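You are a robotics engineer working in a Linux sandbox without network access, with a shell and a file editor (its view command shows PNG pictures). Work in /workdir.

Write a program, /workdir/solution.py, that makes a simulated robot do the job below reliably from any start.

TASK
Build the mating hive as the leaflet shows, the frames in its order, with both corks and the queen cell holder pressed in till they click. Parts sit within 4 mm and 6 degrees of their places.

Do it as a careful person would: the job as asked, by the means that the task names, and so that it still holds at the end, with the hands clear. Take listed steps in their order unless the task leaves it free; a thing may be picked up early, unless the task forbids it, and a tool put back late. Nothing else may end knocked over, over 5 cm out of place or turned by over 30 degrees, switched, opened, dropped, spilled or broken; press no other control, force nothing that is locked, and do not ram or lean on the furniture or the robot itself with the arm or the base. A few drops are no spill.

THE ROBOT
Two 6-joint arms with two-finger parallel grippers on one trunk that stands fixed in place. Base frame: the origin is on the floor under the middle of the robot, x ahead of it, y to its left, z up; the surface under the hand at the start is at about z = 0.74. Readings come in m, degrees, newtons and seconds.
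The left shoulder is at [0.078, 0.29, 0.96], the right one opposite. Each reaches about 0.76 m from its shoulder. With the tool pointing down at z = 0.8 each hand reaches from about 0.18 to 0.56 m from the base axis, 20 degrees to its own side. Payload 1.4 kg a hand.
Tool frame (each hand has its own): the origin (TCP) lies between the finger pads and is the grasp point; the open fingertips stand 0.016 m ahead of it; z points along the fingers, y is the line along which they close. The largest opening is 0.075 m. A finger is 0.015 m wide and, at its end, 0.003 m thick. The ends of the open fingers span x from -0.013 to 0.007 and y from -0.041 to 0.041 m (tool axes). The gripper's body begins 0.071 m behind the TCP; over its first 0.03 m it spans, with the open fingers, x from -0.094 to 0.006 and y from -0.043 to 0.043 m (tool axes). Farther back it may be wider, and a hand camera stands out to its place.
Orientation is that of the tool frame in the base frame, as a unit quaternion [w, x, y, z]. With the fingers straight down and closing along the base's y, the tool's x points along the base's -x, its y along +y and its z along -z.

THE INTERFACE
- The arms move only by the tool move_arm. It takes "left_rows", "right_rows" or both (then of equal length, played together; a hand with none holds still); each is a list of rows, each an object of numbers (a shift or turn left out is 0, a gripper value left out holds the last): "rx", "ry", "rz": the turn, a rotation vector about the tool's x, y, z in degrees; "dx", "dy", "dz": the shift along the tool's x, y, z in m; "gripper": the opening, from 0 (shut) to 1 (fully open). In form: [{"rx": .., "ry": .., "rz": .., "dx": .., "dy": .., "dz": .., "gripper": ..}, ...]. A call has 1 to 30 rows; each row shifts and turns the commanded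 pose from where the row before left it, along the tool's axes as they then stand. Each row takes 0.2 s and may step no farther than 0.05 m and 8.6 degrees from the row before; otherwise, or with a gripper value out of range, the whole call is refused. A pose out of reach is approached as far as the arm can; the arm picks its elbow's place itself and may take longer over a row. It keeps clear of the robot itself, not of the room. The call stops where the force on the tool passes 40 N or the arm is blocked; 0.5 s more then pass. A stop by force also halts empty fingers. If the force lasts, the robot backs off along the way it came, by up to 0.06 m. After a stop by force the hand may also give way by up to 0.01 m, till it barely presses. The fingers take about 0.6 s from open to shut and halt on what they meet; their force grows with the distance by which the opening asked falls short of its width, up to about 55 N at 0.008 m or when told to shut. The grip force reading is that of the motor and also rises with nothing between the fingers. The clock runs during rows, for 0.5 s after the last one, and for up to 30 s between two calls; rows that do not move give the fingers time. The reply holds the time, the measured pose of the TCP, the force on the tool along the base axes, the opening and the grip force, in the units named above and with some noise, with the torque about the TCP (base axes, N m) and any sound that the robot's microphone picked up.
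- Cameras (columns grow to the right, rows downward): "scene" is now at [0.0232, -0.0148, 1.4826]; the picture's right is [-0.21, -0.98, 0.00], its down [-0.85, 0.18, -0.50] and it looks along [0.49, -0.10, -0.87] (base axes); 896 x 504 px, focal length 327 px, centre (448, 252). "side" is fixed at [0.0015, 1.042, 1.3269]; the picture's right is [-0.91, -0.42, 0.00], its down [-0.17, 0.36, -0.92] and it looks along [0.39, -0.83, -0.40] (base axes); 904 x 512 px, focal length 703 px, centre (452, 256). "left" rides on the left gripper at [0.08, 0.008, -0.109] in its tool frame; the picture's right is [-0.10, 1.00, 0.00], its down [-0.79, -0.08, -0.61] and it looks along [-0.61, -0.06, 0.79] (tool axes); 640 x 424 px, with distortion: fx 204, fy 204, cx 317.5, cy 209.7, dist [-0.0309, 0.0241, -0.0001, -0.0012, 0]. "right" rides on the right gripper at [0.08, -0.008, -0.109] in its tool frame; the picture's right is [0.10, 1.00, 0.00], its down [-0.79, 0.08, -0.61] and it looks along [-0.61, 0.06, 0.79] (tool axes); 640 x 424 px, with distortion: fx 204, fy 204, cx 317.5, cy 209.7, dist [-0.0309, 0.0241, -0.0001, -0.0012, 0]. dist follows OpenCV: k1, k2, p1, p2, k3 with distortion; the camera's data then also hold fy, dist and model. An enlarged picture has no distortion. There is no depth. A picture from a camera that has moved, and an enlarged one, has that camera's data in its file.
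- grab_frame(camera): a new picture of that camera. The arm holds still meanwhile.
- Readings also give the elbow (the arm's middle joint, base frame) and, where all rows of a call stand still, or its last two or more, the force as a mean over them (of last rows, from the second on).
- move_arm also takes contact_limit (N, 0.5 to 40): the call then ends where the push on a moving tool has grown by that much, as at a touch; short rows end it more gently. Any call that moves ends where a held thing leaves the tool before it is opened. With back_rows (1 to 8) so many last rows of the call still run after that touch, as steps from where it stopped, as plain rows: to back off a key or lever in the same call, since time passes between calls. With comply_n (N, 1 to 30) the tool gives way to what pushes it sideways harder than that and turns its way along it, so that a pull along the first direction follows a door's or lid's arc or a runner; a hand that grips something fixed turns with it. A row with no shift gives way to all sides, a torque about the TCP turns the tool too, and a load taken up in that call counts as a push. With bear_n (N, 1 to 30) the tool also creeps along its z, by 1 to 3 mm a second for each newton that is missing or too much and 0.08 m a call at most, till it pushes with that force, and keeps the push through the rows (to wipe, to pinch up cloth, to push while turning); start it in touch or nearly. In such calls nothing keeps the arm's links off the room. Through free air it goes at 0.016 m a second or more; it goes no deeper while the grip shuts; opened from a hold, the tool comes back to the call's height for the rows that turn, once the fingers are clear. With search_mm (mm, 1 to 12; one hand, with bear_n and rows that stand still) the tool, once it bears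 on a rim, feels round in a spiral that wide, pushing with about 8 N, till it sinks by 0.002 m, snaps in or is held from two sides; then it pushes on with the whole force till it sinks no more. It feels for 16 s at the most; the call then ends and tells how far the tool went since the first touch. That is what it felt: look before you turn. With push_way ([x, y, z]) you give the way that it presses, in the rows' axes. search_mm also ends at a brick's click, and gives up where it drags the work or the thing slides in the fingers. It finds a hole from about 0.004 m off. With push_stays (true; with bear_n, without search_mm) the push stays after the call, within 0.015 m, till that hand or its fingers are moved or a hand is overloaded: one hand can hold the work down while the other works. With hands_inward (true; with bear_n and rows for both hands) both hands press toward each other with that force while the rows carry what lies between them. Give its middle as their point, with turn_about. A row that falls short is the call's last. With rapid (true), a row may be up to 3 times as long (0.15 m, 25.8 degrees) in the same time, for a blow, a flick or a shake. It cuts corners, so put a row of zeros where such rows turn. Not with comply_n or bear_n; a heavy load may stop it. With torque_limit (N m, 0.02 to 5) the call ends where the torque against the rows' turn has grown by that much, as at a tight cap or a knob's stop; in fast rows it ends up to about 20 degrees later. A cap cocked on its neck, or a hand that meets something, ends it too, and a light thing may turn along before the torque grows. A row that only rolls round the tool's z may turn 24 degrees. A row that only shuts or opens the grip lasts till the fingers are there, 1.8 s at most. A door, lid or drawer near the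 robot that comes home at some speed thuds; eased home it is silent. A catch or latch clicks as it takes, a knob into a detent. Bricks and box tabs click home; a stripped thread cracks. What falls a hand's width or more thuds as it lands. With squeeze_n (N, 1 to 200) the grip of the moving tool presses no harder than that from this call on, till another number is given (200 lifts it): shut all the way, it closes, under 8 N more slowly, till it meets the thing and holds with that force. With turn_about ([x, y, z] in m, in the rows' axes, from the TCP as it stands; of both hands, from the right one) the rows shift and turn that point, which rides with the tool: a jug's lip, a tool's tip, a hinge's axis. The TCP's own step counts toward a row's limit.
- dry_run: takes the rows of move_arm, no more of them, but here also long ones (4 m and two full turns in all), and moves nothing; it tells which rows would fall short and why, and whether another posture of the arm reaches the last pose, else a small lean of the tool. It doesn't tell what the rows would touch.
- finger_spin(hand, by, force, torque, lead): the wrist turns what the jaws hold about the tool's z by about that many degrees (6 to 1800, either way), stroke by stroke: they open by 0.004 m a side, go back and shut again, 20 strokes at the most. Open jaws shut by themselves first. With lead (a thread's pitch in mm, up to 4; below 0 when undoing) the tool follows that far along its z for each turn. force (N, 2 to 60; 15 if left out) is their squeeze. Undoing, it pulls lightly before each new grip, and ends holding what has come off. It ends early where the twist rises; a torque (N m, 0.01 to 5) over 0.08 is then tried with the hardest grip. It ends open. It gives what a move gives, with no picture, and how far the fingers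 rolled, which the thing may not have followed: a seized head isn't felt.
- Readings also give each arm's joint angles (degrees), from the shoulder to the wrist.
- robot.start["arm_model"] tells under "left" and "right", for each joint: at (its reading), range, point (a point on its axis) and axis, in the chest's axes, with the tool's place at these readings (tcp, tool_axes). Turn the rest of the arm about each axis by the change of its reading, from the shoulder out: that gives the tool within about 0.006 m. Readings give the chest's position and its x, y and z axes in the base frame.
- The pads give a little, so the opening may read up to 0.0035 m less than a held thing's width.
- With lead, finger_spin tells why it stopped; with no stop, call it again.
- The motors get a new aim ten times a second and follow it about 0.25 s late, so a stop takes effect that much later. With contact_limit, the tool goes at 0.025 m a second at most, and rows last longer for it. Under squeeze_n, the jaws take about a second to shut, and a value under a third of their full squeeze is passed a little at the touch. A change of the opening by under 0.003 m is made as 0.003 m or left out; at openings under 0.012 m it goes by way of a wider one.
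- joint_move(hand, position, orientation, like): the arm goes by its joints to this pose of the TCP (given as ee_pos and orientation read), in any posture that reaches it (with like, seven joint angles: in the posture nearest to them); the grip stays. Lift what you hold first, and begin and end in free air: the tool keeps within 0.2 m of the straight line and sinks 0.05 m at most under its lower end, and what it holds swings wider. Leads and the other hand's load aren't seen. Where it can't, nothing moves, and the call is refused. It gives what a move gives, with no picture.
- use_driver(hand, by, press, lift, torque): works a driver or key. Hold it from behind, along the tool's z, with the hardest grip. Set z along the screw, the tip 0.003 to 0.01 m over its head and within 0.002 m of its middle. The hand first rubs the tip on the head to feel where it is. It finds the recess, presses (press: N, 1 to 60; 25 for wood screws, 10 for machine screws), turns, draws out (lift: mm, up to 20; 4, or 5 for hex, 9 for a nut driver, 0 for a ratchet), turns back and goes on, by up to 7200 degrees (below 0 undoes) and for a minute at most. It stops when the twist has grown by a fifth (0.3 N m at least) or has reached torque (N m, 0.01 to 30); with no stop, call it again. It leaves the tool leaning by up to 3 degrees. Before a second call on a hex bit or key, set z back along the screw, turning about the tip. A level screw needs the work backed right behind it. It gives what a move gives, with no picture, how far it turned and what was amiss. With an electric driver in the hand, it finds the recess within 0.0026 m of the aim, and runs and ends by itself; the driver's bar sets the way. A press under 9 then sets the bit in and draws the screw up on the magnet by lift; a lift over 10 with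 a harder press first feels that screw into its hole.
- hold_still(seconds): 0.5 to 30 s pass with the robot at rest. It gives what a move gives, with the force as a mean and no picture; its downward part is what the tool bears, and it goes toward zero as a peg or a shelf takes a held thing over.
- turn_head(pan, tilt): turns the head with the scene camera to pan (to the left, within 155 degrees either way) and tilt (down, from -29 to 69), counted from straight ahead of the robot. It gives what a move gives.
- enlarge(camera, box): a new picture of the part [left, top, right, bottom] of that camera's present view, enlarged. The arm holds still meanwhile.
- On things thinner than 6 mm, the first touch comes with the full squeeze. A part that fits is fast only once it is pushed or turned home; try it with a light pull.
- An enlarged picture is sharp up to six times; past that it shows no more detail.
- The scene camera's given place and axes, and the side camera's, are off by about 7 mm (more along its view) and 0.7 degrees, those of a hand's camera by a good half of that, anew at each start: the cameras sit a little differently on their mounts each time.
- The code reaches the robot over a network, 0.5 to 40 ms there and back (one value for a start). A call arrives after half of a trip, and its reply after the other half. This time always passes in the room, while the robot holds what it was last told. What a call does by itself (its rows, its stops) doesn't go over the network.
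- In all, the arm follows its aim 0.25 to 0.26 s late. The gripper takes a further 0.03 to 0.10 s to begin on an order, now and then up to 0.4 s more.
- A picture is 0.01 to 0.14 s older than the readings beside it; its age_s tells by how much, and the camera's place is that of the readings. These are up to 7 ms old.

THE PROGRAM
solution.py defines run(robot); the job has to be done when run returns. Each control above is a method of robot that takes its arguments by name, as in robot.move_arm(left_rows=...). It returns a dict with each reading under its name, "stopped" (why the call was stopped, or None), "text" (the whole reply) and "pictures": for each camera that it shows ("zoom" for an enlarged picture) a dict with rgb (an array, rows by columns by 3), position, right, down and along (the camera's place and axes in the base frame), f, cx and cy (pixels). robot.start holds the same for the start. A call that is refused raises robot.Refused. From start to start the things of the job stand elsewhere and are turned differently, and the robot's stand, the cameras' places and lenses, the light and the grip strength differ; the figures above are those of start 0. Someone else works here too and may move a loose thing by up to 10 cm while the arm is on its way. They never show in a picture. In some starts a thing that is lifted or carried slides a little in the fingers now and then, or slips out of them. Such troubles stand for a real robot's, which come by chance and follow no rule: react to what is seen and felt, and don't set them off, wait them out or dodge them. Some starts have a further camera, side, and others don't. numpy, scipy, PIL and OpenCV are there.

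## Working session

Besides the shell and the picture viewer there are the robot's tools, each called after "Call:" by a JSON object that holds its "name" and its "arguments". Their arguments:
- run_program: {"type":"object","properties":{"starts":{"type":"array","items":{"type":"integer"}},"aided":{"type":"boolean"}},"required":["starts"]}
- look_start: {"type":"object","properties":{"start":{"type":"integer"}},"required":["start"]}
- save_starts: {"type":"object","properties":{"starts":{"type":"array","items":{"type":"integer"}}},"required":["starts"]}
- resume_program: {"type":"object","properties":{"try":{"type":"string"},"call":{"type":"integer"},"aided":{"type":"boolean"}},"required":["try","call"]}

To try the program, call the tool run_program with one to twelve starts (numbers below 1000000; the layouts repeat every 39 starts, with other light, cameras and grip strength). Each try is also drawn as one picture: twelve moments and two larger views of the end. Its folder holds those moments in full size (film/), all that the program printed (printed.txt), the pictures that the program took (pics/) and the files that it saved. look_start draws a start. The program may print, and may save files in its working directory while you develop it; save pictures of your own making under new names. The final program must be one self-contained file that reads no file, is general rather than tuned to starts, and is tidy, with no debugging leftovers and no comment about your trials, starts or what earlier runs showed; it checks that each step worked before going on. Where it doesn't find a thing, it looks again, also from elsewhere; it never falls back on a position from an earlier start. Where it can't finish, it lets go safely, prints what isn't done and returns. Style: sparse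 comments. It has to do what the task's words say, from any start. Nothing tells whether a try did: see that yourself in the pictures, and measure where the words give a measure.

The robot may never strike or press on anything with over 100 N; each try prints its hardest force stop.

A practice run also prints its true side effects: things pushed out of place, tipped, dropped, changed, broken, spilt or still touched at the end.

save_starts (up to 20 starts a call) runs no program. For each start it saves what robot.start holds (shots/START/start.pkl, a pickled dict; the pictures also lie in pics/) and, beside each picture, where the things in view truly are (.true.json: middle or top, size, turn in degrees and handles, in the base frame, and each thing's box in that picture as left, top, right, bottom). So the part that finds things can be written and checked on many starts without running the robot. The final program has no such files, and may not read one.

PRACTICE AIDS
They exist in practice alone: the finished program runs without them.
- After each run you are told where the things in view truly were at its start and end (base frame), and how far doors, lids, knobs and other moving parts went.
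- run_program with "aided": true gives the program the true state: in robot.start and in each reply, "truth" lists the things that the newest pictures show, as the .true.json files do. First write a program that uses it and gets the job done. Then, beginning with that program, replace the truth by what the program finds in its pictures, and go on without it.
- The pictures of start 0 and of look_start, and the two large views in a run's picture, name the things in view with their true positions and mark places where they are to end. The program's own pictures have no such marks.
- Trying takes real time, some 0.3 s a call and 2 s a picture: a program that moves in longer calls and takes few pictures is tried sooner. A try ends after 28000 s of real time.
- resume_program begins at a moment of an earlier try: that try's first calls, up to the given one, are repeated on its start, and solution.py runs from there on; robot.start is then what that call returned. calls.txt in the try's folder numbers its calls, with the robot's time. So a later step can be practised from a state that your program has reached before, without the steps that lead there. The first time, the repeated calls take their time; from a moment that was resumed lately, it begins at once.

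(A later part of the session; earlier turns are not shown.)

```bash
cd /workdir; cat src/a_kin.py src/b_solid.py src/c_shapes.py
```

```text
"""Builds the mating hive: finds the parts by fitting their shapes to the pictures and sets them in by sight and feel."""
import functools
import itertools

import cv2
import numpy as np
from scipy import ndimage
from scipy.sparse.csgraph import dijkstra
from scipy.spatial import ConvexHull
from scipy.spatial.transform import Rotation

MM = 1e-3
X, Y, Z = np.eye(3)
HANDS = ('left', 'right')
OTHER = {'left': 'right', 'right': 'left'}
SIDE = {'left': 1.0, 'right': -1.0}


# ---------------------------------------------------------------- poses

def unit(v):
    v = np.asarray(v, float)
    return v / max(np.linalg.norm(v), 1e-12)


def rot(vec):
    return cv2.Rodrigues(np.asarray(vec, float).reshape(3, 1))[0]


def rotvec(R):
    return Rotation.from_matrix(R[:3, :3]).as_rotvec()


def pose(p=(0, 0, 0), R=None):
    T = np.eye(4)
    T[:3, 3] = p
    if R is not None:
        T[:3, :3] = R[:3, :3]
    return T


def at(x=0.0, y=0.0, z=0.0):
    """A shift given in millimetres."""
    return pose((x * MM, y * MM, z * MM))


def turn(axis, degrees):
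    return pose(R=rot(unit(axis) * np.radians(degrees)))


def inv(T):
    return pose(-T[:3, :3].T @ T[:3, 3], T[:3, :3].T)


def carry(T, pts):
    return np.asarray(pts) @ T[:3, :3].T + T[:3, 3]


def shifted(T, d):
    return pose(T[:3, 3] + d, T)


def yaw_of(T):
    return np.degrees(np.arctan2(T[1, 0], T[0, 0]))


def gap(A, B):
    """Distance (m) and angle (degrees) between two poses."""
    c = (np.sum(A[:3, :3] * B[:3, :3]) - 1) / 2
    return np.linalg.norm(A[:3, 3] - B[:3, 3]), np.degrees(np.arccos(np.clip(c, -1, 1)))


def blend(A, B, s):
    return pose(A[:3, 3] * (1 - s) + B[:3, 3] * s, A[:3, :3] @ rot(s * rotvec(inv(A) @ B)))


def tool_pose(p, z, y):
    z = unit(z)
    y = unit(y - z * np.dot(y, z))
    return pose(p, np.column_stack([np.cross(y, z), y, z]))


# ---------------------------------------------------------------- arms

UPPER, FORE, BEND, LINK = 0.264, 0.25224, np.radians(13.76), 0.074
WRIST = np.array([0.044, 0.0, 0.1663])
SHOULDER_Z = 0.96
Q_LOW = np.array([-148.0, -88, 2, -88, 2, -118])
Q_HIGH = np.array([173.0, 118, 175, 88, 178, 118])


def arm_base(hand):
    return np.array([0.06, 0.3 * SIDE[hand], SHOULDER_Z])


def arm_chain(hand, q):
    """Tool poses and the joints' points and axes for joint angles q (n by 6, degrees)."""
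    a = np.radians(np.atleast_2d(q))
    m = SIDE[hand]
    az = -m * a[:, 0]
    e = np.stack([np.cos(az), np.sin(az), 0 * az], 1)
    s = np.stack([-np.sin(az), np.cos(az), 0 * az], 1)

    def lean(t):
        return e * np.sin(t)[:, None] + Z * np.cos(t)[:, None]

    shoulder = arm_base(hand) + 0.02 * e
    elbow = shoulder + UPPER * lean(a[:, 1])
    pitch = elbow + FORE * lean(a[:, 1] + a[:, 2] - BEND)
    link = lean(a[:, 1] + a[:, 2] + a[:, 3])
    wrist = pitch + LINK * link
    swing = (m * (a[:, 4] - np.pi / 2))[:, None]
    z = link * np.cos(swing) + s * np.sin(swing)
    y0 = s * np.cos(swing) - link * np.sin(swing)
    x0 = np.cross(y0, z)
    roll = (-m * a[:, 5])[:, None]
    x = x0 * np.cos(roll) + y0 * np.sin(roll)
    T = np.tile(np.eye(4), (len(a), 1, 1))
    T[:, :3, 0], T[:, :3, 1], T[:, :3, 2] = x, np.cross(z, x), z
    T[:, :3, 3] = wrist + T[:, :3, :3] @ WRIST
    points = np.stack([arm_base(hand) + 0 * e, shoulder, elbow, pitch, wrist, wrist], 1)
    axes = np.stack([-m * Z + 0 * e, s, s, s, -m * x0, -m * z], 1)
    return T, points, axes


def arm_solve(hand, T):
    """Joint angles for tool poses T (n by 4 by 4), and the reach that is left (mm)."""
    T = np.asarray(T).reshape(-1, 4, 4)
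    m = SIDE[hand]
    w = T[:, :3, 3] - T[:, :3, :3] @ WRIST - arm_base(hand)
    az = np.arctan2(w[:, 1], w[:, 0])
    e = np.stack([np.cos(az), np.sin(az), 0 * az], 1)
    s = np.stack([-np.sin(az), np.cos(az), 0 * az], 1)
    z = T[:, :3, 2]
    swing = np.arcsin(np.clip(np.sum(z * s, 1), -1, 1))
    total = np.arctan2(np.sum(z * e, 1), z[:, 2]) % (2 * np.pi)
    link = e * np.sin(total)[:, None] + Z * np.cos(total)[:, None]
    r = np.hypot(w[:, 0], w[:, 1]) - 0.02 - LINK * np.sin(total)
    h = w[:, 2] - LINK * np.cos(total)
    span = np.hypot(r, h)
    bend = np.arccos(np.clip((span ** 2 - UPPER ** 2 - FORE ** 2) / (2 * UPPER * FORE), -1, 1))
    q2 = np.arctan2(r, h) - np.arctan2(FORE * np.sin(bend), UPPER + FORE * np.cos(bend))
    y0 = s * np.cos(swing)[:, None] - link * np.sin(swing)[:, None]
    x = T[:, :3, 0]
    roll = np.arctan2(np.sum(x * y0, 1), np.sum(x * np.cross(y0, z), 1))
    q = np.degrees(np.stack([-m * az, q2, bend + BEND, total - q2 - bend - BEND, m * swing + np.pi / 2, -m * roll], 1))
    return q, (UPPER + FORE - span) / MM


class Chain:
    """An arm's kinematics, with what pictures have shown of its errors: joint offsets, joint play, a shift and a drift."""

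    SPREAD = np.repeat([2.2, 0.4, 0.008, 0.0015], [6, 6, 3, 3])
    FADES = np.repeat([False, True, False, True], [6, 6, 3, 3])

    def __init__(self, hand):
        self.hand = hand
        self.error, self.doubt = np.zeros(18), np.diag(self.SPREAD ** 2)

    @property
    def offset(self):
        return self.error[:6] + self.error[6:12]

    @property
    def shift(self):
        return self.error[12:15] + self.error[15:]

    def forward(self, q):
        """True tool poses and joint points for joint readings."""
        T, points, _ = arm_chain(self.hand, q + self.offset)
        T[:, :3, 3] += self.shift
        return T, points + self.shift

    def solve(self, T):
        """Joint readings for true tool poses, and the room left to the limits (below 0: out of reach)."""
        q, spare = arm_solve(self.hand, pose(-self.shift) @ np.asarray(T))
        q = q - self.offset
        bend = np.radians(q[:, 2]) - BEND
        stretch = np.sign(bend) * (1 - np.cos(bend / 2)) * (UPPER + FORE) / MM
        return q, np.min([np.minimum(q - Q_LOW, Q_HIGH - q).min(1), spare + 2, stretch], 0)

    def effect(self, q):
        """How the errors shift and turn the tool."""
        T, points, axes = [a[0] for a in arm_chain(self.hand, q + self.offset)]
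        J = np.radians(np.hstack([np.cross(axes, T[:3, 3] - points), axes]).T)
        return np.hstack([J, J, np.eye(6, 3), np.eye(6, 3)])

    def travel(self, degrees):
        keep = np.where(self.FADES, np.exp(-degrees / 60), 1)
        self.error = keep * self.error
        self.doubt = self.doubt * np.outer(keep, keep) + np.diag(self.SPREAD ** 2 * (1 - keep ** 2 + 0.04 * self.FADES))

    def ways(self, q):
        H = self.effect(q)
        return np.linalg.cholesky(H @ self.doubt @ H.T)

    def learn(self, q, T, doubt):
        """Takes in that the tool is truly at T, give or take doubt."""
        H = self.effect(q)
        K = self.doubt @ H.T @ np.linalg.inv(H @ self.doubt @ H.T)
        for _ in range(3):
            now = self.forward(q)[0][0]
            self.error = self.error + K @ np.r_[T[:3, 3] - now[:3, 3], rotvec(T @ inv(now))]
        self.doubt = self.doubt - K @ H @ self.doubt + K @ doubt @ K.T


# ---------------------------------------------------------------- shapes (millimetres)

# Brightness, red and yellow of each paint against the table top: facing up, and facing sideways.
PAINT = {
    'table': (0, 0, 0, 0, 0, 0), 'oak': (.19, .07, .18, -.46, .21, .29), 'pine': (.36, -.07, .06, -.25, .06, .17),
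    'white': (.58, -.18, -.18, .1, -.11, -.04), 'paper': (.45, -.15, -.14, .15, -.13, -.08),
    'yellow': (.38, -.1, .3, -.12, .08, .63), 'green': (.16, -.53, -.12, -.42, -.48, .02),
    'red': (.19, .42, .13, -.26, .53, .22), 'scarlet': (.15, .52, .15, -.3, .85, .38),
    'blue': (.25, -.51, -.55, -.45, -.45, -.56), 'slate': (.03, -.3, -.3, -.5, -.23, -.24),
    'ridge': (.01, .23, .16, -.66, .28, .17), 'steel': (.22, -.16, -.13, 0, .01, .13), 'cork': (.3, 0, .15, -.4, .14, .23),
    'knob': (.06, .11, .2, -.5, .21, .29), 'orange': (.28, .12, .36, -.25, .42, .52), 'cell': (.36, -.05, .22, 0, .06, .3),
    'wax': (0, .05, .34, -.45, .02, .21), 'comb': (-.35, .25, .14, -.78, .04, .03), 'hole': (-.43, .03, .08, -.43, .03, .08),
    'black': (-.6, -.19, -.2, -.7, -.17, -.18), 'any': (.3, 0, 0, -.2, 0, 0),
}
PAINTS = list(PAINT)
TONES = np.array(list(PAINT.values())).reshape(-1, 2, 3)


class Solid:
    """A convex piece: its corners, face planes and edges."""

    def __init__(self, corners, paint, smooth=False):
        self.corners = np.asarray(corners, float) * MM
        self.paint = PAINTS.index(paint)
        hull = ConvexHull(self.corners)
        planes, face = [], []
        for eq in hull.equations:
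            same = [i for i, p in enumerate(planes) if p[:3] @ eq[:3] > 0.9999]
            face.append(same[0] if same else len(planes))
            if not same:
                planes.append(eq)
        self.planes = np.array(planes)
        self.edges = []
        for i, (tri, near) in enumerate(zip(hull.simplices, hull.neighbors)):
            for k in range(3):
                if near[k] > i and face[near[k]] != face[i]:
                    n1, n2 = self.planes[face[i], :3], self.planes[face[near[k]], :3]
                    self.edges.append((tri[k - 1], tri[k - 2], n1, n2, smooth and n1 @ n2 > 0.9))

    def depth(self, pts):
        """Signed distance of points from the nearest face (below 0: inside)."""
        return (pts @ self.planes[:, :3].T + self.planes[:, 3]).max(-1)


def block(xs, ys, zs, paint):
    xs, ys = [(-v / 2, v / 2) if np.isscalar(v) else v for v in (xs, ys)]
    return Solid(list(itertools.product(xs, ys, zs)), paint)


def slab(outline, ys, paint):
    """An outline in x and z, drawn out along y."""
    ys = (-ys / 2, ys / 2) if np.isscalar(ys) else ys
    return Solid([(x, y, z) for x, z in outline for y in ys], paint)


def beam(outline, xs, paint):
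    """An outline in y and z, drawn out along x."""
    return Solid([(x, y, z) for y, z in outline for x in xs], paint)


def peg(x, y, rings, paint):
    """A turned piece given by (diameter, z) rings."""
    t = np.arange(24) * np.pi / 12
    return Solid([(x + d / 2 * np.cos(a), y + d / 2 * np.sin(a), z) for d, z in rings for a in t], paint, True)


def bore(x, z, across, thick):
    """A hole through a plate that stands along x and z."""
    t = np.arange(12) * np.pi / 6
    return slab(np.c_[x + across / 2 * np.cos(t), z + across / 2 * np.sin(t)], thick + 0.1, 'hole')


class Shape:
    """Convex pieces, with points along the edges that a picture can show."""

    def __init__(self, solids, marks=()):
        self.solids = list(solids) + list(marks)
        self.hard = list(solids)
        self.corners = np.vstack([s.corners for s in self.solids])
        self.first = np.cumsum([0] + [len(s.corners) for s in self.solids])
        ends, share, facts = [], [], []
        for s, first in zip(self.solids, self.first):
            for a, b, n1, n2, smooth in s.edges:
                n = int(np.linalg.norm(s.corners[a] - s.corners[b]) / MM + 0.7)
                for k in range(n):
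                    ends.append((first + a, first + b))
                    share.append((k + 0.5) / n)
                    facts.append((*n1, *n2, smooth))
        ends, share, facts = np.array(ends), np.array(share)[:, None], np.array(facts)
        a, b = self.corners[ends[:, 0]], self.corners[ends[:, 1]]
        pts, n1, n2 = a + share * (b - a), facts[:, :3], facts[:, 3:6]
        buried = np.zeros((3, len(pts)), bool)
        for k, d in enumerate((n1 + n2, n1 - n2, n2 - n1)):
            for s in self.solids:
                buried[k] |= s.depth(pts + 0.1 * MM * d) < -1e-7
        keep = ~buried[0] & (np.abs(np.sum(n1 * n2, 1)) > 0.1) | ~buried.all(0)
        self.ends, self.share = ends[keep], share[keep]
        self.pts, self.n1, self.n2, self.smooth = pts[keep], n1[keep], n2[keep], facts[keep, 6] > 0
        self.dirs = ((b - a) / np.linalg.norm(b - a, axis=1)[:, None])[keep]
        self.rank = (np.arange(len(self.pts)) * 0.6180339887) % 1
        self.low, self.high = self.corners.min(0), self.corners.max(0)
        self.centre = (self.low + self.high) / 2
        self.radius = np.linalg.norm(self.high - self.low) / 2


class Thing:
    """A shape at a pose; base is the fixture that it sits in, if any."""

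    def __init__(self, name, shape, T=None):
        self.name, self.shape, self.T = name, shape, T
        self.base, self.sure = None, True

    @property
    def centre(self):
        return carry(self.T, self.shape.centre)

    @property
    def loose(self):
        return self.name not in ('hive', 'rack', 'stand', 'tray')

    def ways(self):
        return leeway((1.2, 1.2, 0.3), (0.03, 0.03, 0.3)) if not self.loose else leeway((2, 2, 0.7), (0.7, 0.7, 1))


BOTH = (1, -1)


def span(s, a, b):
    return s * a, s * b


def hive_shape():
    solids = [block(280, 144, (0, 24), 'oak'), block((140, 168), 100, (8, 24), 'yellow')]
    for sx, sy in itertools.product(BOTH, BOTH):
        for xs, ys in (((115, 136), (48, 68)), ((110, 115), (62.6, 68)), ((110, 115), (42, 51.4)),
                       ((115, 119.4), (42, 48)), ((130.6, 136), (42, 48))):
            solids.append(block(span(sx, *xs), span(sy, *ys), (24, 128), 'oak'))
    return Shape(solids)


def side_shape():
    solids = [block(228, 10, (0, 80), 'white')]
    for k in range(-4, 5):
        a, b = max(28 * k - 8.4, -114), min(28 * k + 8.4, 114)
        solids.append(slab([(a, 80), (b, 80), (b, 89.3), (b - (k < 4), 92), (a + (k > -4), 92), (a, 89.3)], 10, 'white'))
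    return Shape(solids)


def end_shape(paint, half, low, high):
    solids = [block(95, 10, zs, paint) for zs in ((0, low), (high, 92)) if zs[1] > 0]
    for s in BOTH:
        solids += [block(span(s, half, 47.5), 10, (low, high), paint), block(span(s, 18.8, 24), (-9.6, -5), (0, 36), 'steel'),
                   block(span(s, 14, 24), (-12.4, -9.6), (0, 36), 'steel')]
    return Shape(solids)


def slide_shape(paint, holes):
    plate = slab([(s * x, z) for x, z in ((16, 0), (18, 2), (18, 62)) for s in BOTH], 3, paint)
    return Shape([plate, block(13.8, (-18.5, -1.5), (46, 62), paint)], [bore(*hole, 3) for hole in holes])


def frame_shape(paint, body):
    return Shape([block(span(s, 51, 62), 10, (68, 80), paint) for s in BOTH] + body)


def comb_frame(paint, comb, thick):
    return frame_shape(paint, [block(102, 15, (68, 80), paint), block(88, 14.8, (0, 6), 'pine'), block(76, thick, (6, 68), comb)]
                       + [block(span(s, 38, 44), 14.8, (6, 68), 'pine') for s in BOTH])


def feeder_shape():
    return frame_shape('green', [block(78, 14, (0, 3), 'green')] + [
        b for s in BOTH for b in (block(span(s, 42, 51), 15, (68, 80), 'green'), block(84, span(s, 7, 10), (0, 80), 'green'),
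                                  block(span(s, 39, 42), 14, (0, 80), 'green'))])


def rack_shape():
    solids = [block(128, 296, (0, 6.5), 'pine')]
    for s in BOTH:
        solids += [block(span(s, 52, 62), 296, (67, 80), 'pine')]
        solids += [block(span(s, 52, 62), span(t, 133, 148), (6.5, 67), 'pine') for t in BOTH]
        solids += [block(span(s, 52, 62), (36 * k - 9, 36 * k + 9), (80, 84), 'pine') for k in range(-3, 4)]
    return Shape(solids)


def stand_shape():
    solids = [block(244, (-27, 117), (0, 8), 'pine')]
    for s, t in itertools.product(BOTH, BOTH):
        solids += [block((62 * s + 31 * u, 62 * s + 45 * u), span(t, 5.8, 12), (8, 29.5), 'pine') for u in BOTH]
        solids += [block(span(s, 50, 69), (y + 5.8 * t, y + 12 * t), (8, 29.5), 'pine') for y in (50, 98)]
    return Shape(solids)


def tray_shape():
    solids = [block(235, 44, (0, 8), 'pine'), block((-117.5, -67.5), 44, (8, 28), 'pine')]
    solids += [block((x - 16, x + 16), span(s, 1.8, 9), (8, 32), 'pine') for x in (40.5, 94.5) for s in BOTH]
    return Shape(solids, [peg(-92.5, 0, ((14.2, 27), (14.2, 28.05)), 'hole')])


def crown_shape():
    solids = [block(218, 124, (0, 6), 'pine')]
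    for s in BOTH:
        solids += [block(span(s, 109, 130), 82, (0, 6), 'pine'), peg(42 * s, 0, ((13.6, 6), (13.6, 22)), 'knob'),
                   peg(42 * s, 0, ((18, 22), (18, 27)), 'knob')]
    return Shape(solids, [peg(x, 0, ((d, 1), (d, 6.05)), 'hole') for x, d in ((-84, 16), (0, 13.7), (84, 16))])


def roof_shape():
    return Shape([beam([(0, 53), (0, 48), (83 * s, 23), (83 * s, 18)], (-149, 149), 'slate') for s in BOTH]
                 + [block(297, 20, (48, 72), 'ridge'),
                    beam([(-78, 0), (78, 0), (78, 19), (0, 48), (-78, 19)], (-144, 144), 'ridge')])


def cork_shape():
    return Shape([peg(0, 0, ((14, 0), (14, 5.8)), 'cork'), peg(0, 0, ((24, 5.8), (24, 20.8)), 'cork')])


def holder_shape():
    return Shape([peg(0, 0, ((21.6, 0), (21.6, 15.4)), 'orange'), peg(0, 0, ((12, -5.6), (12, 0)), 'orange'),
                  peg(0, 0, ((9.7, -5.6), (8, -18.6), (3, -23)), 'cell')])


def leaflet_shape():
    return Shape([beam([(0, 4), (1, 3), (146, 267), (145, 268)], (-210, 210), 'paper')])


SHAPES = {
    'hive': hive_shape(), 'rack': rack_shape(), 'stand': stand_shape(), 'tray': tray_shape(), 'leaflet': leaflet_shape(),
    'side wall': side_shape(), 'entrance wall': end_shape('yellow', 13, 0, 8), 'vent wall': end_shape('green', 11, 14, 40),
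    'entrance slide': slide_shape('scarlet', [(-6, 5, 7), (6, 5, 7)]), 'feeder': feeder_shape(),
    'vent slide': slide_shape('blue', itertools.product((-7, 0, 7), (18.5, 26.5, 34.5), [3])),
    'honey frame': comb_frame('yellow', 'wax', 18), 'dark frame': comb_frame('red', 'comb', 18),
    'wax frame': comb_frame('white', 'wax', 3),
    'dummy': frame_shape('blue', [block(102, 15, (68, 80), 'blue'), block(88, 8.6, (0, 68), 'blue')]),
    'crown board': crown_shape(), 'cork': cork_shape(), 'holder': holder_shape(), 'roof': roof_shape(),
}
```

```bash
cd /workdir; cat src/d_see.py src/e_find.py
```

```text
# ---------------------------------------------------------------- pictures

TABLE_Z = 0.74
TONE = np.array([[0.25, 0.25, 0.25], [1.0, -1.0, 0.0], [0.4, 0.4, -0.8]], np.float32)


def tone(rgb):
    """Brightness and two colour axes, on a log scale."""
    return np.log(np.asarray(rgb, np.float32) + 25) @ TONE.T


class View:
    """A picture without distortion and the pose of its camera (x right, y down, z along)."""

    def __init__(self, pic):
        self.f, self.c = float(pic['f']), np.array([pic['cx'], pic['cy']], float) - 0.5
        self.rgb = np.ascontiguousarray(pic['rgb'], np.uint8)
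        if pic.get('dist') is not None:
            K = np.array([[self.f, 0, self.c[0]], [0, self.f, self.c[1]], [0, 0, 1]])
            self.rgb = cv2.undistort(self.rgb, K, np.array(pic['dist'], float))
        self.size = np.array(self.rgb.shape[1::-1])
        self.told = tool_pose(pic['position'], pic['along'], np.array(pic['down'], float))
        self.T = self.told
        self.soft = cv2.GaussianBlur(self.rgb.astype(np.float32), (0, 0), 0.8)

    def pixels(self, local):
        return local[..., :2] / np.maximum(local[..., 2:], 1e-3) * self.f + self.c

    def project(self, pts):
        return self.pixels(carry(inv(self.T), pts))

    def rays(self, uv):
        uv = np.asarray(uv, float)
        return np.concatenate([(uv - self.c) / self.f, np.ones(uv.shape[:-1] + (1,))], -1)

    def on_level(self, uv, z):
        d = self.rays(uv) @ self.T[:3, :3].T
        return self.T[:3, 3] + d * ((z - self.T[2, 3]) / d[..., 2:])

    def inside(self, uv, rim=3):
        return np.all((uv >= rim) & (uv <= self.size - 1 - rim), -1)

    def cast(self, uv, things):
        """What the rays through these pixels meet first: depth, index of the thing, index of the paint, expected tone."""
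        rays = self.rays(uv)
        depth, who = np.full(len(uv), np.inf), np.full(len(uv), -1)
        paint, up = np.zeros(len(uv), int), np.ones(len(uv))
        for k, thing in enumerate(things):
            M = inv(self.T) @ thing.T
            shape = thing.shape
            local = carry(M, shape.corners)
            px = self.pixels(local)
            low, high = np.minimum.reduceat(px, shape.first[:-1]), np.maximum.reduceat(px, shape.first[:-1])
            ahead = np.maximum.reduceat(local[:, 2], shape.first[:-1]) > 0.01
            some = np.flatnonzero(np.all((uv >= px.min(0)) & (uv <= px.max(0)), 1))
            if not len(some):
                continue
            u, v = uv[some].T
            eye, dirs = inv(M)[:3, 3], rays[some] @ M[:3, :3]
            for j in np.flatnonzero(ahead & np.all((high >= 0) & (low <= self.size), 1)):
                pick = np.flatnonzero((u >= low[j, 0]) & (u <= high[j, 0]) & (v >= low[j, 1]) & (v <= high[j, 1]))
                if not len(pick):
                    continue
                solid = shape.solids[j]
                slope = dirs[pick] @ solid.planes[:, :3].T
                t = -(solid.planes[:, :3] @ eye + solid.planes[:, 3]) / np.where(slope == 0, 1e-12, slope)
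                enter = np.where(slope < 0, t, -np.inf)
                face, near = enter.argmax(1), enter.max(1)
                hit = (near < np.where(slope >= 0, t, np.inf).min(1)) & (near > 0) & (near < depth[some[pick]])
                i = some[pick[hit]]
                depth[i], who[i], paint[i] = near[hit], k, solid.paint
                up[i] = solid.planes[face[hit], :3] @ thing.T[2, :3]
        up = np.clip(up, -0.3, 1)[:, None]
        return depth, who, paint, TONES[paint, 0] * up + TONES[paint, 1] * (1 - up)


class Edges:
    """The visible edge points of some things in a view, and how well the picture fits them at each offset."""

    def __init__(self, view, things, hiders, reach, most):
        self.view = view
        rows = []
        for k, thing in enumerate(things):
            s, M = thing.shape, inv(view.T) @ thing.T
            sight = inv(M)[:3, 3] - s.pts
            f1, f2 = np.sum(sight * s.n1, 1) > 0, np.sum(sight * s.n2, 1) > 0
            local = carry(M, s.pts)
            uv = view.pixels(local)
            along = view.pixels(local + 0.1 * MM * s.dirs @ M[:3, :3].T) - uv
            pace = np.linalg.norm(along, axis=1) * 10 + 1e-9
            i = np.flatnonzero(np.where(s.smooth, f1 != f2, f1 | f2) & (local[:, 2] > 0.02) & view.inside(uv, 4)
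                               & (s.rank < pace / 2.5))
            rank = s.rank[i] / pace[i]
            i = i[np.argsort(rank)[:most]]
            rows.append((np.full(len(i), k), i, local[i], uv[i], along[i] * 10 / pace[i, None]))
        who, index, local, uv, along = [np.concatenate(c) for c in zip(*rows)]
        normal = along[:, ::-1] * [-1, 1]
        n = len(uv)
        probes = np.vstack([uv, uv - 1.6 * normal, uv + 1.6 * normal])
        depth, hit, _, colour = view.cast(probes, list(things) + list(hiders))
        depth, hit, step = depth.reshape(3, n), hit.reshape(3, n), colour[2 * n:] - colour[n:2 * n]
        size = np.linalg.norm(step, axis=1)
        jump = np.abs(np.minimum(depth[1], 9) - np.minimum(depth[2], 9)) > 0.008
        clear = (depth[0] > local[:, 2] - 0.6 * MM) & np.all((depth[1:] > local[:, 2] - 0.01) | (hit[1:] == who), 0)
        keep = clear & ((size > 0.06) | jump) & (carry(view.T, local)[:, 2] > TABLE_Z - 0.02)
        self.who, self.index, self.local = who[keep], index[keep], local[keep]
        self.uv, self.normal, self.along = uv[keep], normal[keep], along[keep]
        self.step, self.trust = step[keep], np.clip(size[keep] / 0.25, 0.3, 1)
        self.reach = int(reach)
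        if len(self.uv):
            self.measure()

    def measure(self):
        t = np.arange(-self.reach - 3, self.reach + 4, dtype=np.float32)
        line = (self.uv[:, None] + t[:, None] * self.normal[:, None]).astype(np.float32)
        strip = 0
        for s in (-1.5, 0, 1.5):
            m = line + (s * self.along[:, None]).astype(np.float32)
            strip = strip + cv2.remap(self.view.soft, m[..., 0], m[..., 1], cv2.INTER_LINEAR, borderMode=cv2.BORDER_REPLICATE) / 3
        shade = tone(strip)
        self.slope = np.linalg.norm(strip[:, 4:-2] - strip[:, 2:-4], axis=2)
        step = shade[:, 5:-1] - shade[:, 1:-5]
        size = np.linalg.norm(step, axis=2)
        want = np.linalg.norm(self.step, axis=1)[:, None]
        agree = np.sum(step * self.step[:, None], 2) / (size * want + 1e-6)
        agree = np.where(want > 0.06, 0.08 + 0.92 * np.clip(agree + 0.1, 0, 1) ** 2, 0.6)
        peak = self.slope >= ndimage.maximum_filter1d(self.slope, 3, axis=1)
        peak[:, [0, -1]] = False
        half = 0.03 + 0.25 * want
        self.score = peak * agree * size ** 2 / (size ** 2 + half ** 2) * self.slope / (self.slope + 5)

    def pull(self):
        """How far each point moves across its edge (pixels) per metre that it shifts in the room."""
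        z = self.local[:, 2:]
        g = np.hstack([self.normal, -np.sum(self.normal * self.local[:, :2], 1, keepdims=True) / z]) * self.view.f / z
        return g @ self.view.T[:3, :3].T

    def match(self, offset, width):
        """The best edge near the given offsets: its offset and score."""
        t = np.arange(-self.reach, self.reach + 1)
        rows = np.arange(len(offset))
        k = np.clip((self.score / (1 + ((t - offset[:, None]) / width) ** 2)).argmax(1), 1, len(t) - 2)
        a, b, c = [self.slope[rows, k + d] for d in (-1, 0, 1)]
        return t[k] + np.clip((a - c) / np.minimum(2 * (a - 2 * b + c), -1e-6), -0.6, 0.6), self.score[rows, k]


def leeway(mm, degrees, axes=None):
    """The ways (shift, turn) in which a pose may be off, as columns of one standard deviation."""
    R = np.eye(3) if axes is None else axes[:3, :3]
    sigma = np.r_[np.broadcast_to(mm, 3) * MM, np.radians(np.broadcast_to(degrees, 3))]
    return (np.kron(np.eye(2), R) * sigma)[:, sigma > 0]


def motion(twist, pivot):
    R = rot(twist[3:])
    return pose(pivot + twist[:3] - R @ pivot, R)


class Unknown:
    """Things, or cameras, that are off by one common rigid motion about a pivot."""

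    def __init__(self, members, pivot, ways):
        self.members, self.pivot, self.ways = list(members), np.array(pivot, float), ways
        self.start = [m.T for m in members]
        self.x = np.zeros(ways.shape[1])

    def leave(self, member):
        kept = [(m, T) for m, T in zip(self.members, self.start) if m is not member]
        self.members, self.start = [m for m, _ in kept], [T for _, T in kept]

    def set(self, x):
        self.x = x
        M = motion(self.ways @ x, self.pivot)
        for m, T in zip(self.members, self.start):
            m.T = M @ T

    def effect(self, edges, things):
        g, pts = edges.pull(), carry(edges.view.T, edges.local)
        J = np.hstack([g, np.cross(pts - self.pivot - self.ways[:3] @ self.x, g)]) @ self.ways
        if edges.view in self.members:
            return -J
        return J * np.isin(edges.who, [k for k, t in enumerate(things) if t in self.members])[:, None]


def hunt(sets, J, x, rng):
    """A wide search for the unknowns, on the edge scores at hand."""
    reach = max(e.reach for e in sets)
    score = np.vstack([np.pad(e.score * e.trust[:, None], ((0, 0), (reach - e.reach,) * 2)) for e in sets]).astype(np.float32)
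    rows = np.arange(len(score))[:, None] * (2 * reach + 1)
    strength, basis = np.linalg.eigh(J.T @ J / len(J))
    strength = np.sqrt(np.maximum(strength, 1e-9))
    tries = rng.standard_normal((len(x), 1500)) * rng.uniform(0.2, 1.4, 1500) - x[:, None]
    tries[:, 0] = 0
    width = max(1.5, reach / 5)
    while True:
        wide = cv2.GaussianBlur(cv2.dilate(score, np.ones((1, 2 * int(width / 2) + 1))), (0, 1), width / 2)
        wide -= 0.7 * wide.mean(1, keepdims=True)
        wide[:, [0, -1]] = 0
        k = np.clip(J.astype(np.float32) @ tries.astype(np.float32) + (reach + 0.5), 0, 2 * reach).astype(np.int32)
        worth = wide.ravel()[k + rows].mean(0) - 0.002 * np.sum((tries + x[:, None]) ** 2, 0)
        best = tries[:, np.argsort(-worth)[:24]]
        if width < 1.2:
            return best[:, 0]
        spread = np.minimum(0.45 * width / strength, 0.5)[:, None]
        tries = np.tile(best, 25) + basis @ (spread * rng.standard_normal((len(x), 600)) * rng.uniform(0.2, 1, 600))
        tries[:, :24] = best
        width *= 0.75


def fit(views, things, hiders, unknowns, most=500, wide=True):
    """Moves the unknowns till the things' edges lie on the pictures' edges. Returns each thing's share of matched edge."""
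    rng = np.random.default_rng(1)
    cuts = np.cumsum([len(u.x) for u in unknowns])[:-1]
    share = {t: (0.0, 0) for t in things}
    for stage in range(0 if wide else 1, 3):
        sets = [Edges(v, things, hiders, 6, most // 2 if stage == 0 else most) for v in views]
        sets = [e for e in sets if len(e.uv) > 4]
        if not sets:
            break
        Js = [np.hstack([u.effect(e, things) for u in unknowns]) for e in sets]
        J, x = np.vstack(Js), np.concatenate([u.x for u in unknowns])
        dx = np.zeros(len(x))
        if stage == 0:
            for e, Je in zip(sets, Js):
                e.reach = int(np.clip(2.5 * np.percentile(np.linalg.norm(Je, axis=1), 85), 6, 90))
                e.measure()
            dx = hunt(sets, J, x, rng)
        trust = np.concatenate([e.trust for e in sets])
        for width in (2.5, 1.8, 1.2, 1.0, 1.0):
            found, score = np.hstack([e.match(Je @ dx, 1.5 * width) for e, Je in zip(sets, Js)])
            miss = found - J @ dx
            w = 0.6 * trust * score / (1 + (miss / width) ** 2) ** 2
            H = (J.T * w) @ J + np.eye(len(x))
            dx = dx + np.linalg.solve(H, J.T @ (w * miss) - x - dx)
        spread = np.linalg.inv(H)
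        for u, i in zip(unknowns, np.split(np.arange(len(x)), cuts)):
            u.set((x + dx)[i])
            u.doubt = u.ways @ spread[np.ix_(i, i)] @ u.ways.T
        who = np.concatenate([e.who for e in sets])
        good = np.minimum(score / 0.4, 1) * (np.abs(found - J @ dx) < 1.6)
        share = {t: (np.sum((good * trust)[who == k]) / (np.sum(trust[who == k]) + 1e-6), int(np.sum(who == k)))
                 for k, t in enumerate(things)}
    return share


def mosaic(pics):
    """One picture made of enlarged tiles of the same camera."""
    f = pics[0]['f']
    boxes = np.array([np.array([-p['cx'], -p['cy'], p['rgb'].shape[1] - p['cx'], p['rgb'].shape[0] - p['cy']]) * f / p['f'] for p in pics])
    low, high = np.ceil(boxes[:, :2].min(0)), np.floor(boxes[:, 2:].max(0))
    size = tuple(int(v) for v in high - low)
    rgb = np.zeros(size[::-1] + (3,), np.uint8)
    for p, box in zip(pics, boxes):
        k = f / p['f']
        M = np.column_stack([k * np.eye(2), box[:2] - low + (k - 1) / 2])
        cv2.warpAffine(p['rgb'], M, size, rgb, cv2.INTER_CUBIC, cv2.BORDER_TRANSPARENT)
    return View({**pics[0], 'rgb': rgb, 'cx': -low[0], 'cy': -low[1]})


# ---------------------------------------------------------------- finding things

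REGION = np.array([[0.1, -0.95], [0.95, 0.5]])


def in_region(p):
    return np.all((p[..., :2] > REGION[0]) & (p[..., :2] < REGION[1]), -1)


class Colours:
    """How much more each pixel of a shrunken view looks like each paint than like the table."""

    def __init__(self, view, known):
        self.view = view
        self.step = max(1, int(view.f / 400), int(view.f * 0.0015 / (view.T[2, 3] - TABLE_Z)))
        w, h = view.size // self.step
        self.tone = tone(cv2.resize(view.rgb[:h * self.step, :w * self.step], (w, h), interpolation=cv2.INTER_AREA))
        self.uv = (np.stack(np.meshgrid(np.arange(w), np.arange(h)), -1) + 0.5) * self.step - 0.5
        self.ground = view.on_level(self.uv, TABLE_Z)
        self.open = (view.rays(self.uv) @ view.T[2, :3] < -0.1) & (view.rgb[::self.step, ::self.step].max(2)[:h, :w] > 0)
        self.open[[0, -1]] = self.open[:, [0, -1]] = False
        self.cover(known)
        near = self.open & in_region(self.ground) & (np.linalg.norm(self.tone[..., 1:] - (0.19, 0.21), axis=2) < 0.12)
        self.tone -= np.median(self.tone[near], 0) if near.sum() > 50 else np.array([3.57, 0.19, 0.21], np.float32)
        self.maps = {}

    def cover(self, things):
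        mask = np.ones(self.open.shape, np.uint8)
        for thing in things:
            local = carry(inv(self.view.T) @ thing.T, thing.shape.corners)
            px = (self.view.pixels(local) + 0.5) / self.step - 0.5
            for a, b in zip(thing.shape.first, thing.shape.first[1:]):
                if local[a:b, 2].max() > 0.01:
                    cv2.fillConvexPoly(mask, cv2.convexHull(np.round(px[a:b].clip(-2e4, 2e4)).astype(np.int32)), 0)
        self.open &= mask > 0

    def like(self, paint):
        if paint not in self.maps:
            if PAINTS[paint] == 'any':
                like = np.max([self.like(PAINTS.index(p)) for p in ('red', 'yellow', 'green', 'blue')], 0)
            else:
                top, flank = TONES[paint].astype(np.float32)
                scale = 1 / np.array([0.22] + [0.05 + 0.14 * np.linalg.norm(top[1:] + flank[1:]) / 2] * 2, np.float32)
                d, way = (self.tone - top) * scale, (flank - top) * scale
                s = np.clip(d @ way / (way @ way + 1e-6), -0.4, 1.2)
                like = 1 / (1 + np.sum((d - s[..., None] * way) ** 2, 2) / 2) ** 2
            if PAINTS[paint] == 'paper':
                like = cv2.morphologyEx(like, cv2.MORPH_CLOSE, np.ones((int(0.055 * self.view.f / self.step),) * 2))
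            self.maps[paint] = like
        return self.maps[paint]

    def odds(self, paint):
        like = self.like(paint)
        return np.where(self.open, 1.5 * like / (like + self.like(0) + 0.15) - 0.5, 0)

    def index(self, pts):
        h, w = self.open.shape
        px = ((self.view.project(pts) + 0.5) / self.step).astype(np.int32)
        return px[..., 1].clip(0, h - 1) * w + px[..., 0].clip(0, w - 1)


def turned_about_z(pts, angle):
    c, s = np.cos(angle)[..., None], np.sin(angle)[..., None]
    return np.stack([c * pts[..., 0] - s * pts[..., 1], s * pts[..., 0] + c * pts[..., 1], pts[..., 2] + 0 * c], -1)


def templates(view, group, rng, turns, count=110):
    """For each turn of a group to the line of sight: points on what is seen of it, their paints, and points just outside."""
    corners = np.vstack([carry(t.T, t.shape.corners) for t in group])
    middle = view.on_level(view.c, TABLE_Z) if view.T[2, 2] < -0.5 else np.r_[view.T[:2, 3] + 0.2 * view.T[:2, 2], TABLE_Z]
    sight = np.arctan2(*(middle - view.T[:3, 3])[1::-1])
    points, paints, areas = [], [], []
    for k in range(turns):
        T = pose(middle, rot(Z * (sight + 2 * np.pi * k / turns)))
        px = view.project(carry(T, corners))
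        pace = np.sqrt(np.prod(np.ptp(px, axis=0)) / 700)
        grid = np.stack(np.meshgrid(*[np.arange(a - 2 * pace, b + 2 * pace, pace) for a, b in zip(px.min(0), px.max(0))]), -1)
        uv = grid.reshape(-1, 2) + rng.uniform(-0.3, 0.3, (grid.size // 2, 2)) * pace
        depth, who, paint, _ = view.cast(uv, [Thing('', t.shape, T @ t.T) for t in group])
        seen = (who >= 0).reshape(grid.shape[:2])
        rim = np.flatnonzero(ndimage.binary_dilation(seen, iterations=2) & ~seen)
        on = np.flatnonzero(seen)
        weight = np.bincount(paint[on])[paint[on]] ** -0.5
        on, rim = rng.choice(on, count, p=weight / weight.sum()), rng.choice(rim, count // 2)
        points.append(carry(inv(T), np.vstack([carry(view.T, view.rays(uv[on]) * depth[on, None]), view.on_level(uv[rim], TABLE_Z)])))
        paints.append(paint[on])
        areas.append(seen.sum() * pace ** 2)
    return np.array(points), np.array(paints), np.array(areas) / max(areas)


def propose(colours, group, rng, allowed, most=4, turns=16):
    """The places on the table (score, pose) where a group of things, given about the origin, fits the colours best."""
    view = colours.view
    points, paints, areas = templates(view, group, rng, turns)
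    used, paints = np.unique(paints, return_inverse=True)
    paints = paints.reshape(turns, -1)
    odds = np.array([colours.odds(p).ravel() for p in used], np.float32)
    main = np.bincount(paints.ravel()).argmax()
    count, size = paints.shape[1], np.ptp(points[..., :2])

    def judge(x):
        k = np.round((x[:, 2] - np.arctan2(x[:, 1] - view.T[1, 3], x[:, 0] - view.T[0, 3])) * turns / (2 * np.pi)).astype(int) % turns
        i = colours.index(turned_about_z(points[k], x[:, 2]) + np.c_[x[:, :2], np.full(len(x), TABLE_Z)][:, None])
        score = odds[paints[k], i[:, :count]].mean(1) - 0.6 * odds[main, i[:, count:]].clip(0).mean(1)
        return np.where(in_region(x) & allowed(x), score * areas[k] ** 0.3, -1)

    def seeds(paint, n):
        weight = odds[paint].clip(0).astype(float) ** 2 * in_region(colours.ground).ravel()
        weight = weight / (cv2.blur(weight.reshape(colours.open.shape), (31, 31)).ravel().clip(0) + 0.1) + 1e-12
        uv = colours.uv.reshape(-1, 2)[rng.choice(len(weight), n, p=weight / weight.sum())]
        k, j = np.array(np.nonzero(paints == paint))[:, rng.integers(np.sum(paints == paint), size=n)]
        p = view.on_level(uv, TABLE_Z + points[k, j, 2:])
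        yaw = np.arctan2(p[:, 1] - view.T[1, 3], p[:, 0] - view.T[0, 3]) + (k + rng.uniform(-0.5, 0.5, n)) * 2 * np.pi / turns
        return np.c_[p[:, :2] - turned_about_z(points[k, j][:, None], yaw)[:, 0, :2], yaw]

    x = np.vstack([seeds(paint, int(12000 * n / paints.size)) for paint, n in enumerate(np.bincount(paints.ravel())) if n > 0.15 * paints.size])
    x = x[np.argsort(~allowed(x), kind='stable')[:max(500, np.sum(allowed(x)))]]
    for keep, spread in ((60, 0.1), (40, 0.06), (24, 0.035), (12, 0.02), (8, 0.012), (most, 0)):
        score, best = judge(x), []
        free = score.copy()
        for _ in range(keep):
            best.append(free.argmax())
            d = x - x[best[-1]]
            free[(np.hypot(d[:, 0], d[:, 1]) < 0.25 * size) & (np.cos(d[:, 2]) > 0.8)] = -9
        x = x[best]
        if spread:
            x = np.vstack([x, np.repeat(x, 40, 0) + rng.standard_normal((40 * keep, 3)) * spread * (size, size, 3)])
    return [(s, pose((a, b, TABLE_Z), rot(Z * c))) for s, (a, b, c) in zip(score[best], x)]


def lying(shape, up):
    """A shape's pose on the ground at the origin with one of its own directions upward."""
    up = unit(up)
    R = tool_pose((0, 0, 0), up, Y if abs(up[1]) < 0.9 else Z).T
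    middle = carry(R, shape.centre)
    return pose((-middle[0], -middle[1], -carry(R, shape.corners)[:, 2].min()), R)


def merit_of(shares):
    shares = np.array(list(shares.values()))
    return shares[:, 0] @ shares[:, 1] / (shares[:, 1].sum() + 8)


def sight_axes(view, p):
    return tool_pose(p, p - view.T[:3, 3], view.T[:3, 1])


def anywhere(x):
    return x[:, 0] < 0.78


def around(p, radius):
    return lambda x: np.linalg.norm(x[:, :2] - p[:2], axis=1) < radius


def find(colours, groups, hiders, allowed=anywhere, lean=0.5, good=0.85):
    """Where one of some groups is in the view, fitted to its edges: (merit, things)."""
    best = (0.0, None)
    for seed in range(4):
        rng = np.random.default_rng(seed)
        guesses = sorted(((s, k, T) for k, g in enumerate(groups) for s, T in propose(colours, g, rng, allowed)), key=lambda g: -g[0])
        for score, k, T in guesses[:1 + 3 * len(groups)]:
            if score < max(0.05, 0.5 * guesses[0][0]):
                break
            things = [Thing(t.name, t.shape, T @ t.T) for t in groups[k]]
            centre, slack = things[0].centre, max(3.0, 70 * things[0].shape.radius)
            ways = np.hstack([leeway((slack, slack, 4 + lean / 3), 0, sight_axes(colours.view, centre)), leeway(0, (lean, lean, 4))])
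            merit = merit_of(fit([colours.view], things, hiders, [Unknown(things, centre, ways)], 150)) + 0.5 * score
            if merit > best[0]:
                best = merit, things
        if best[0] > good:
            break
    return best
```

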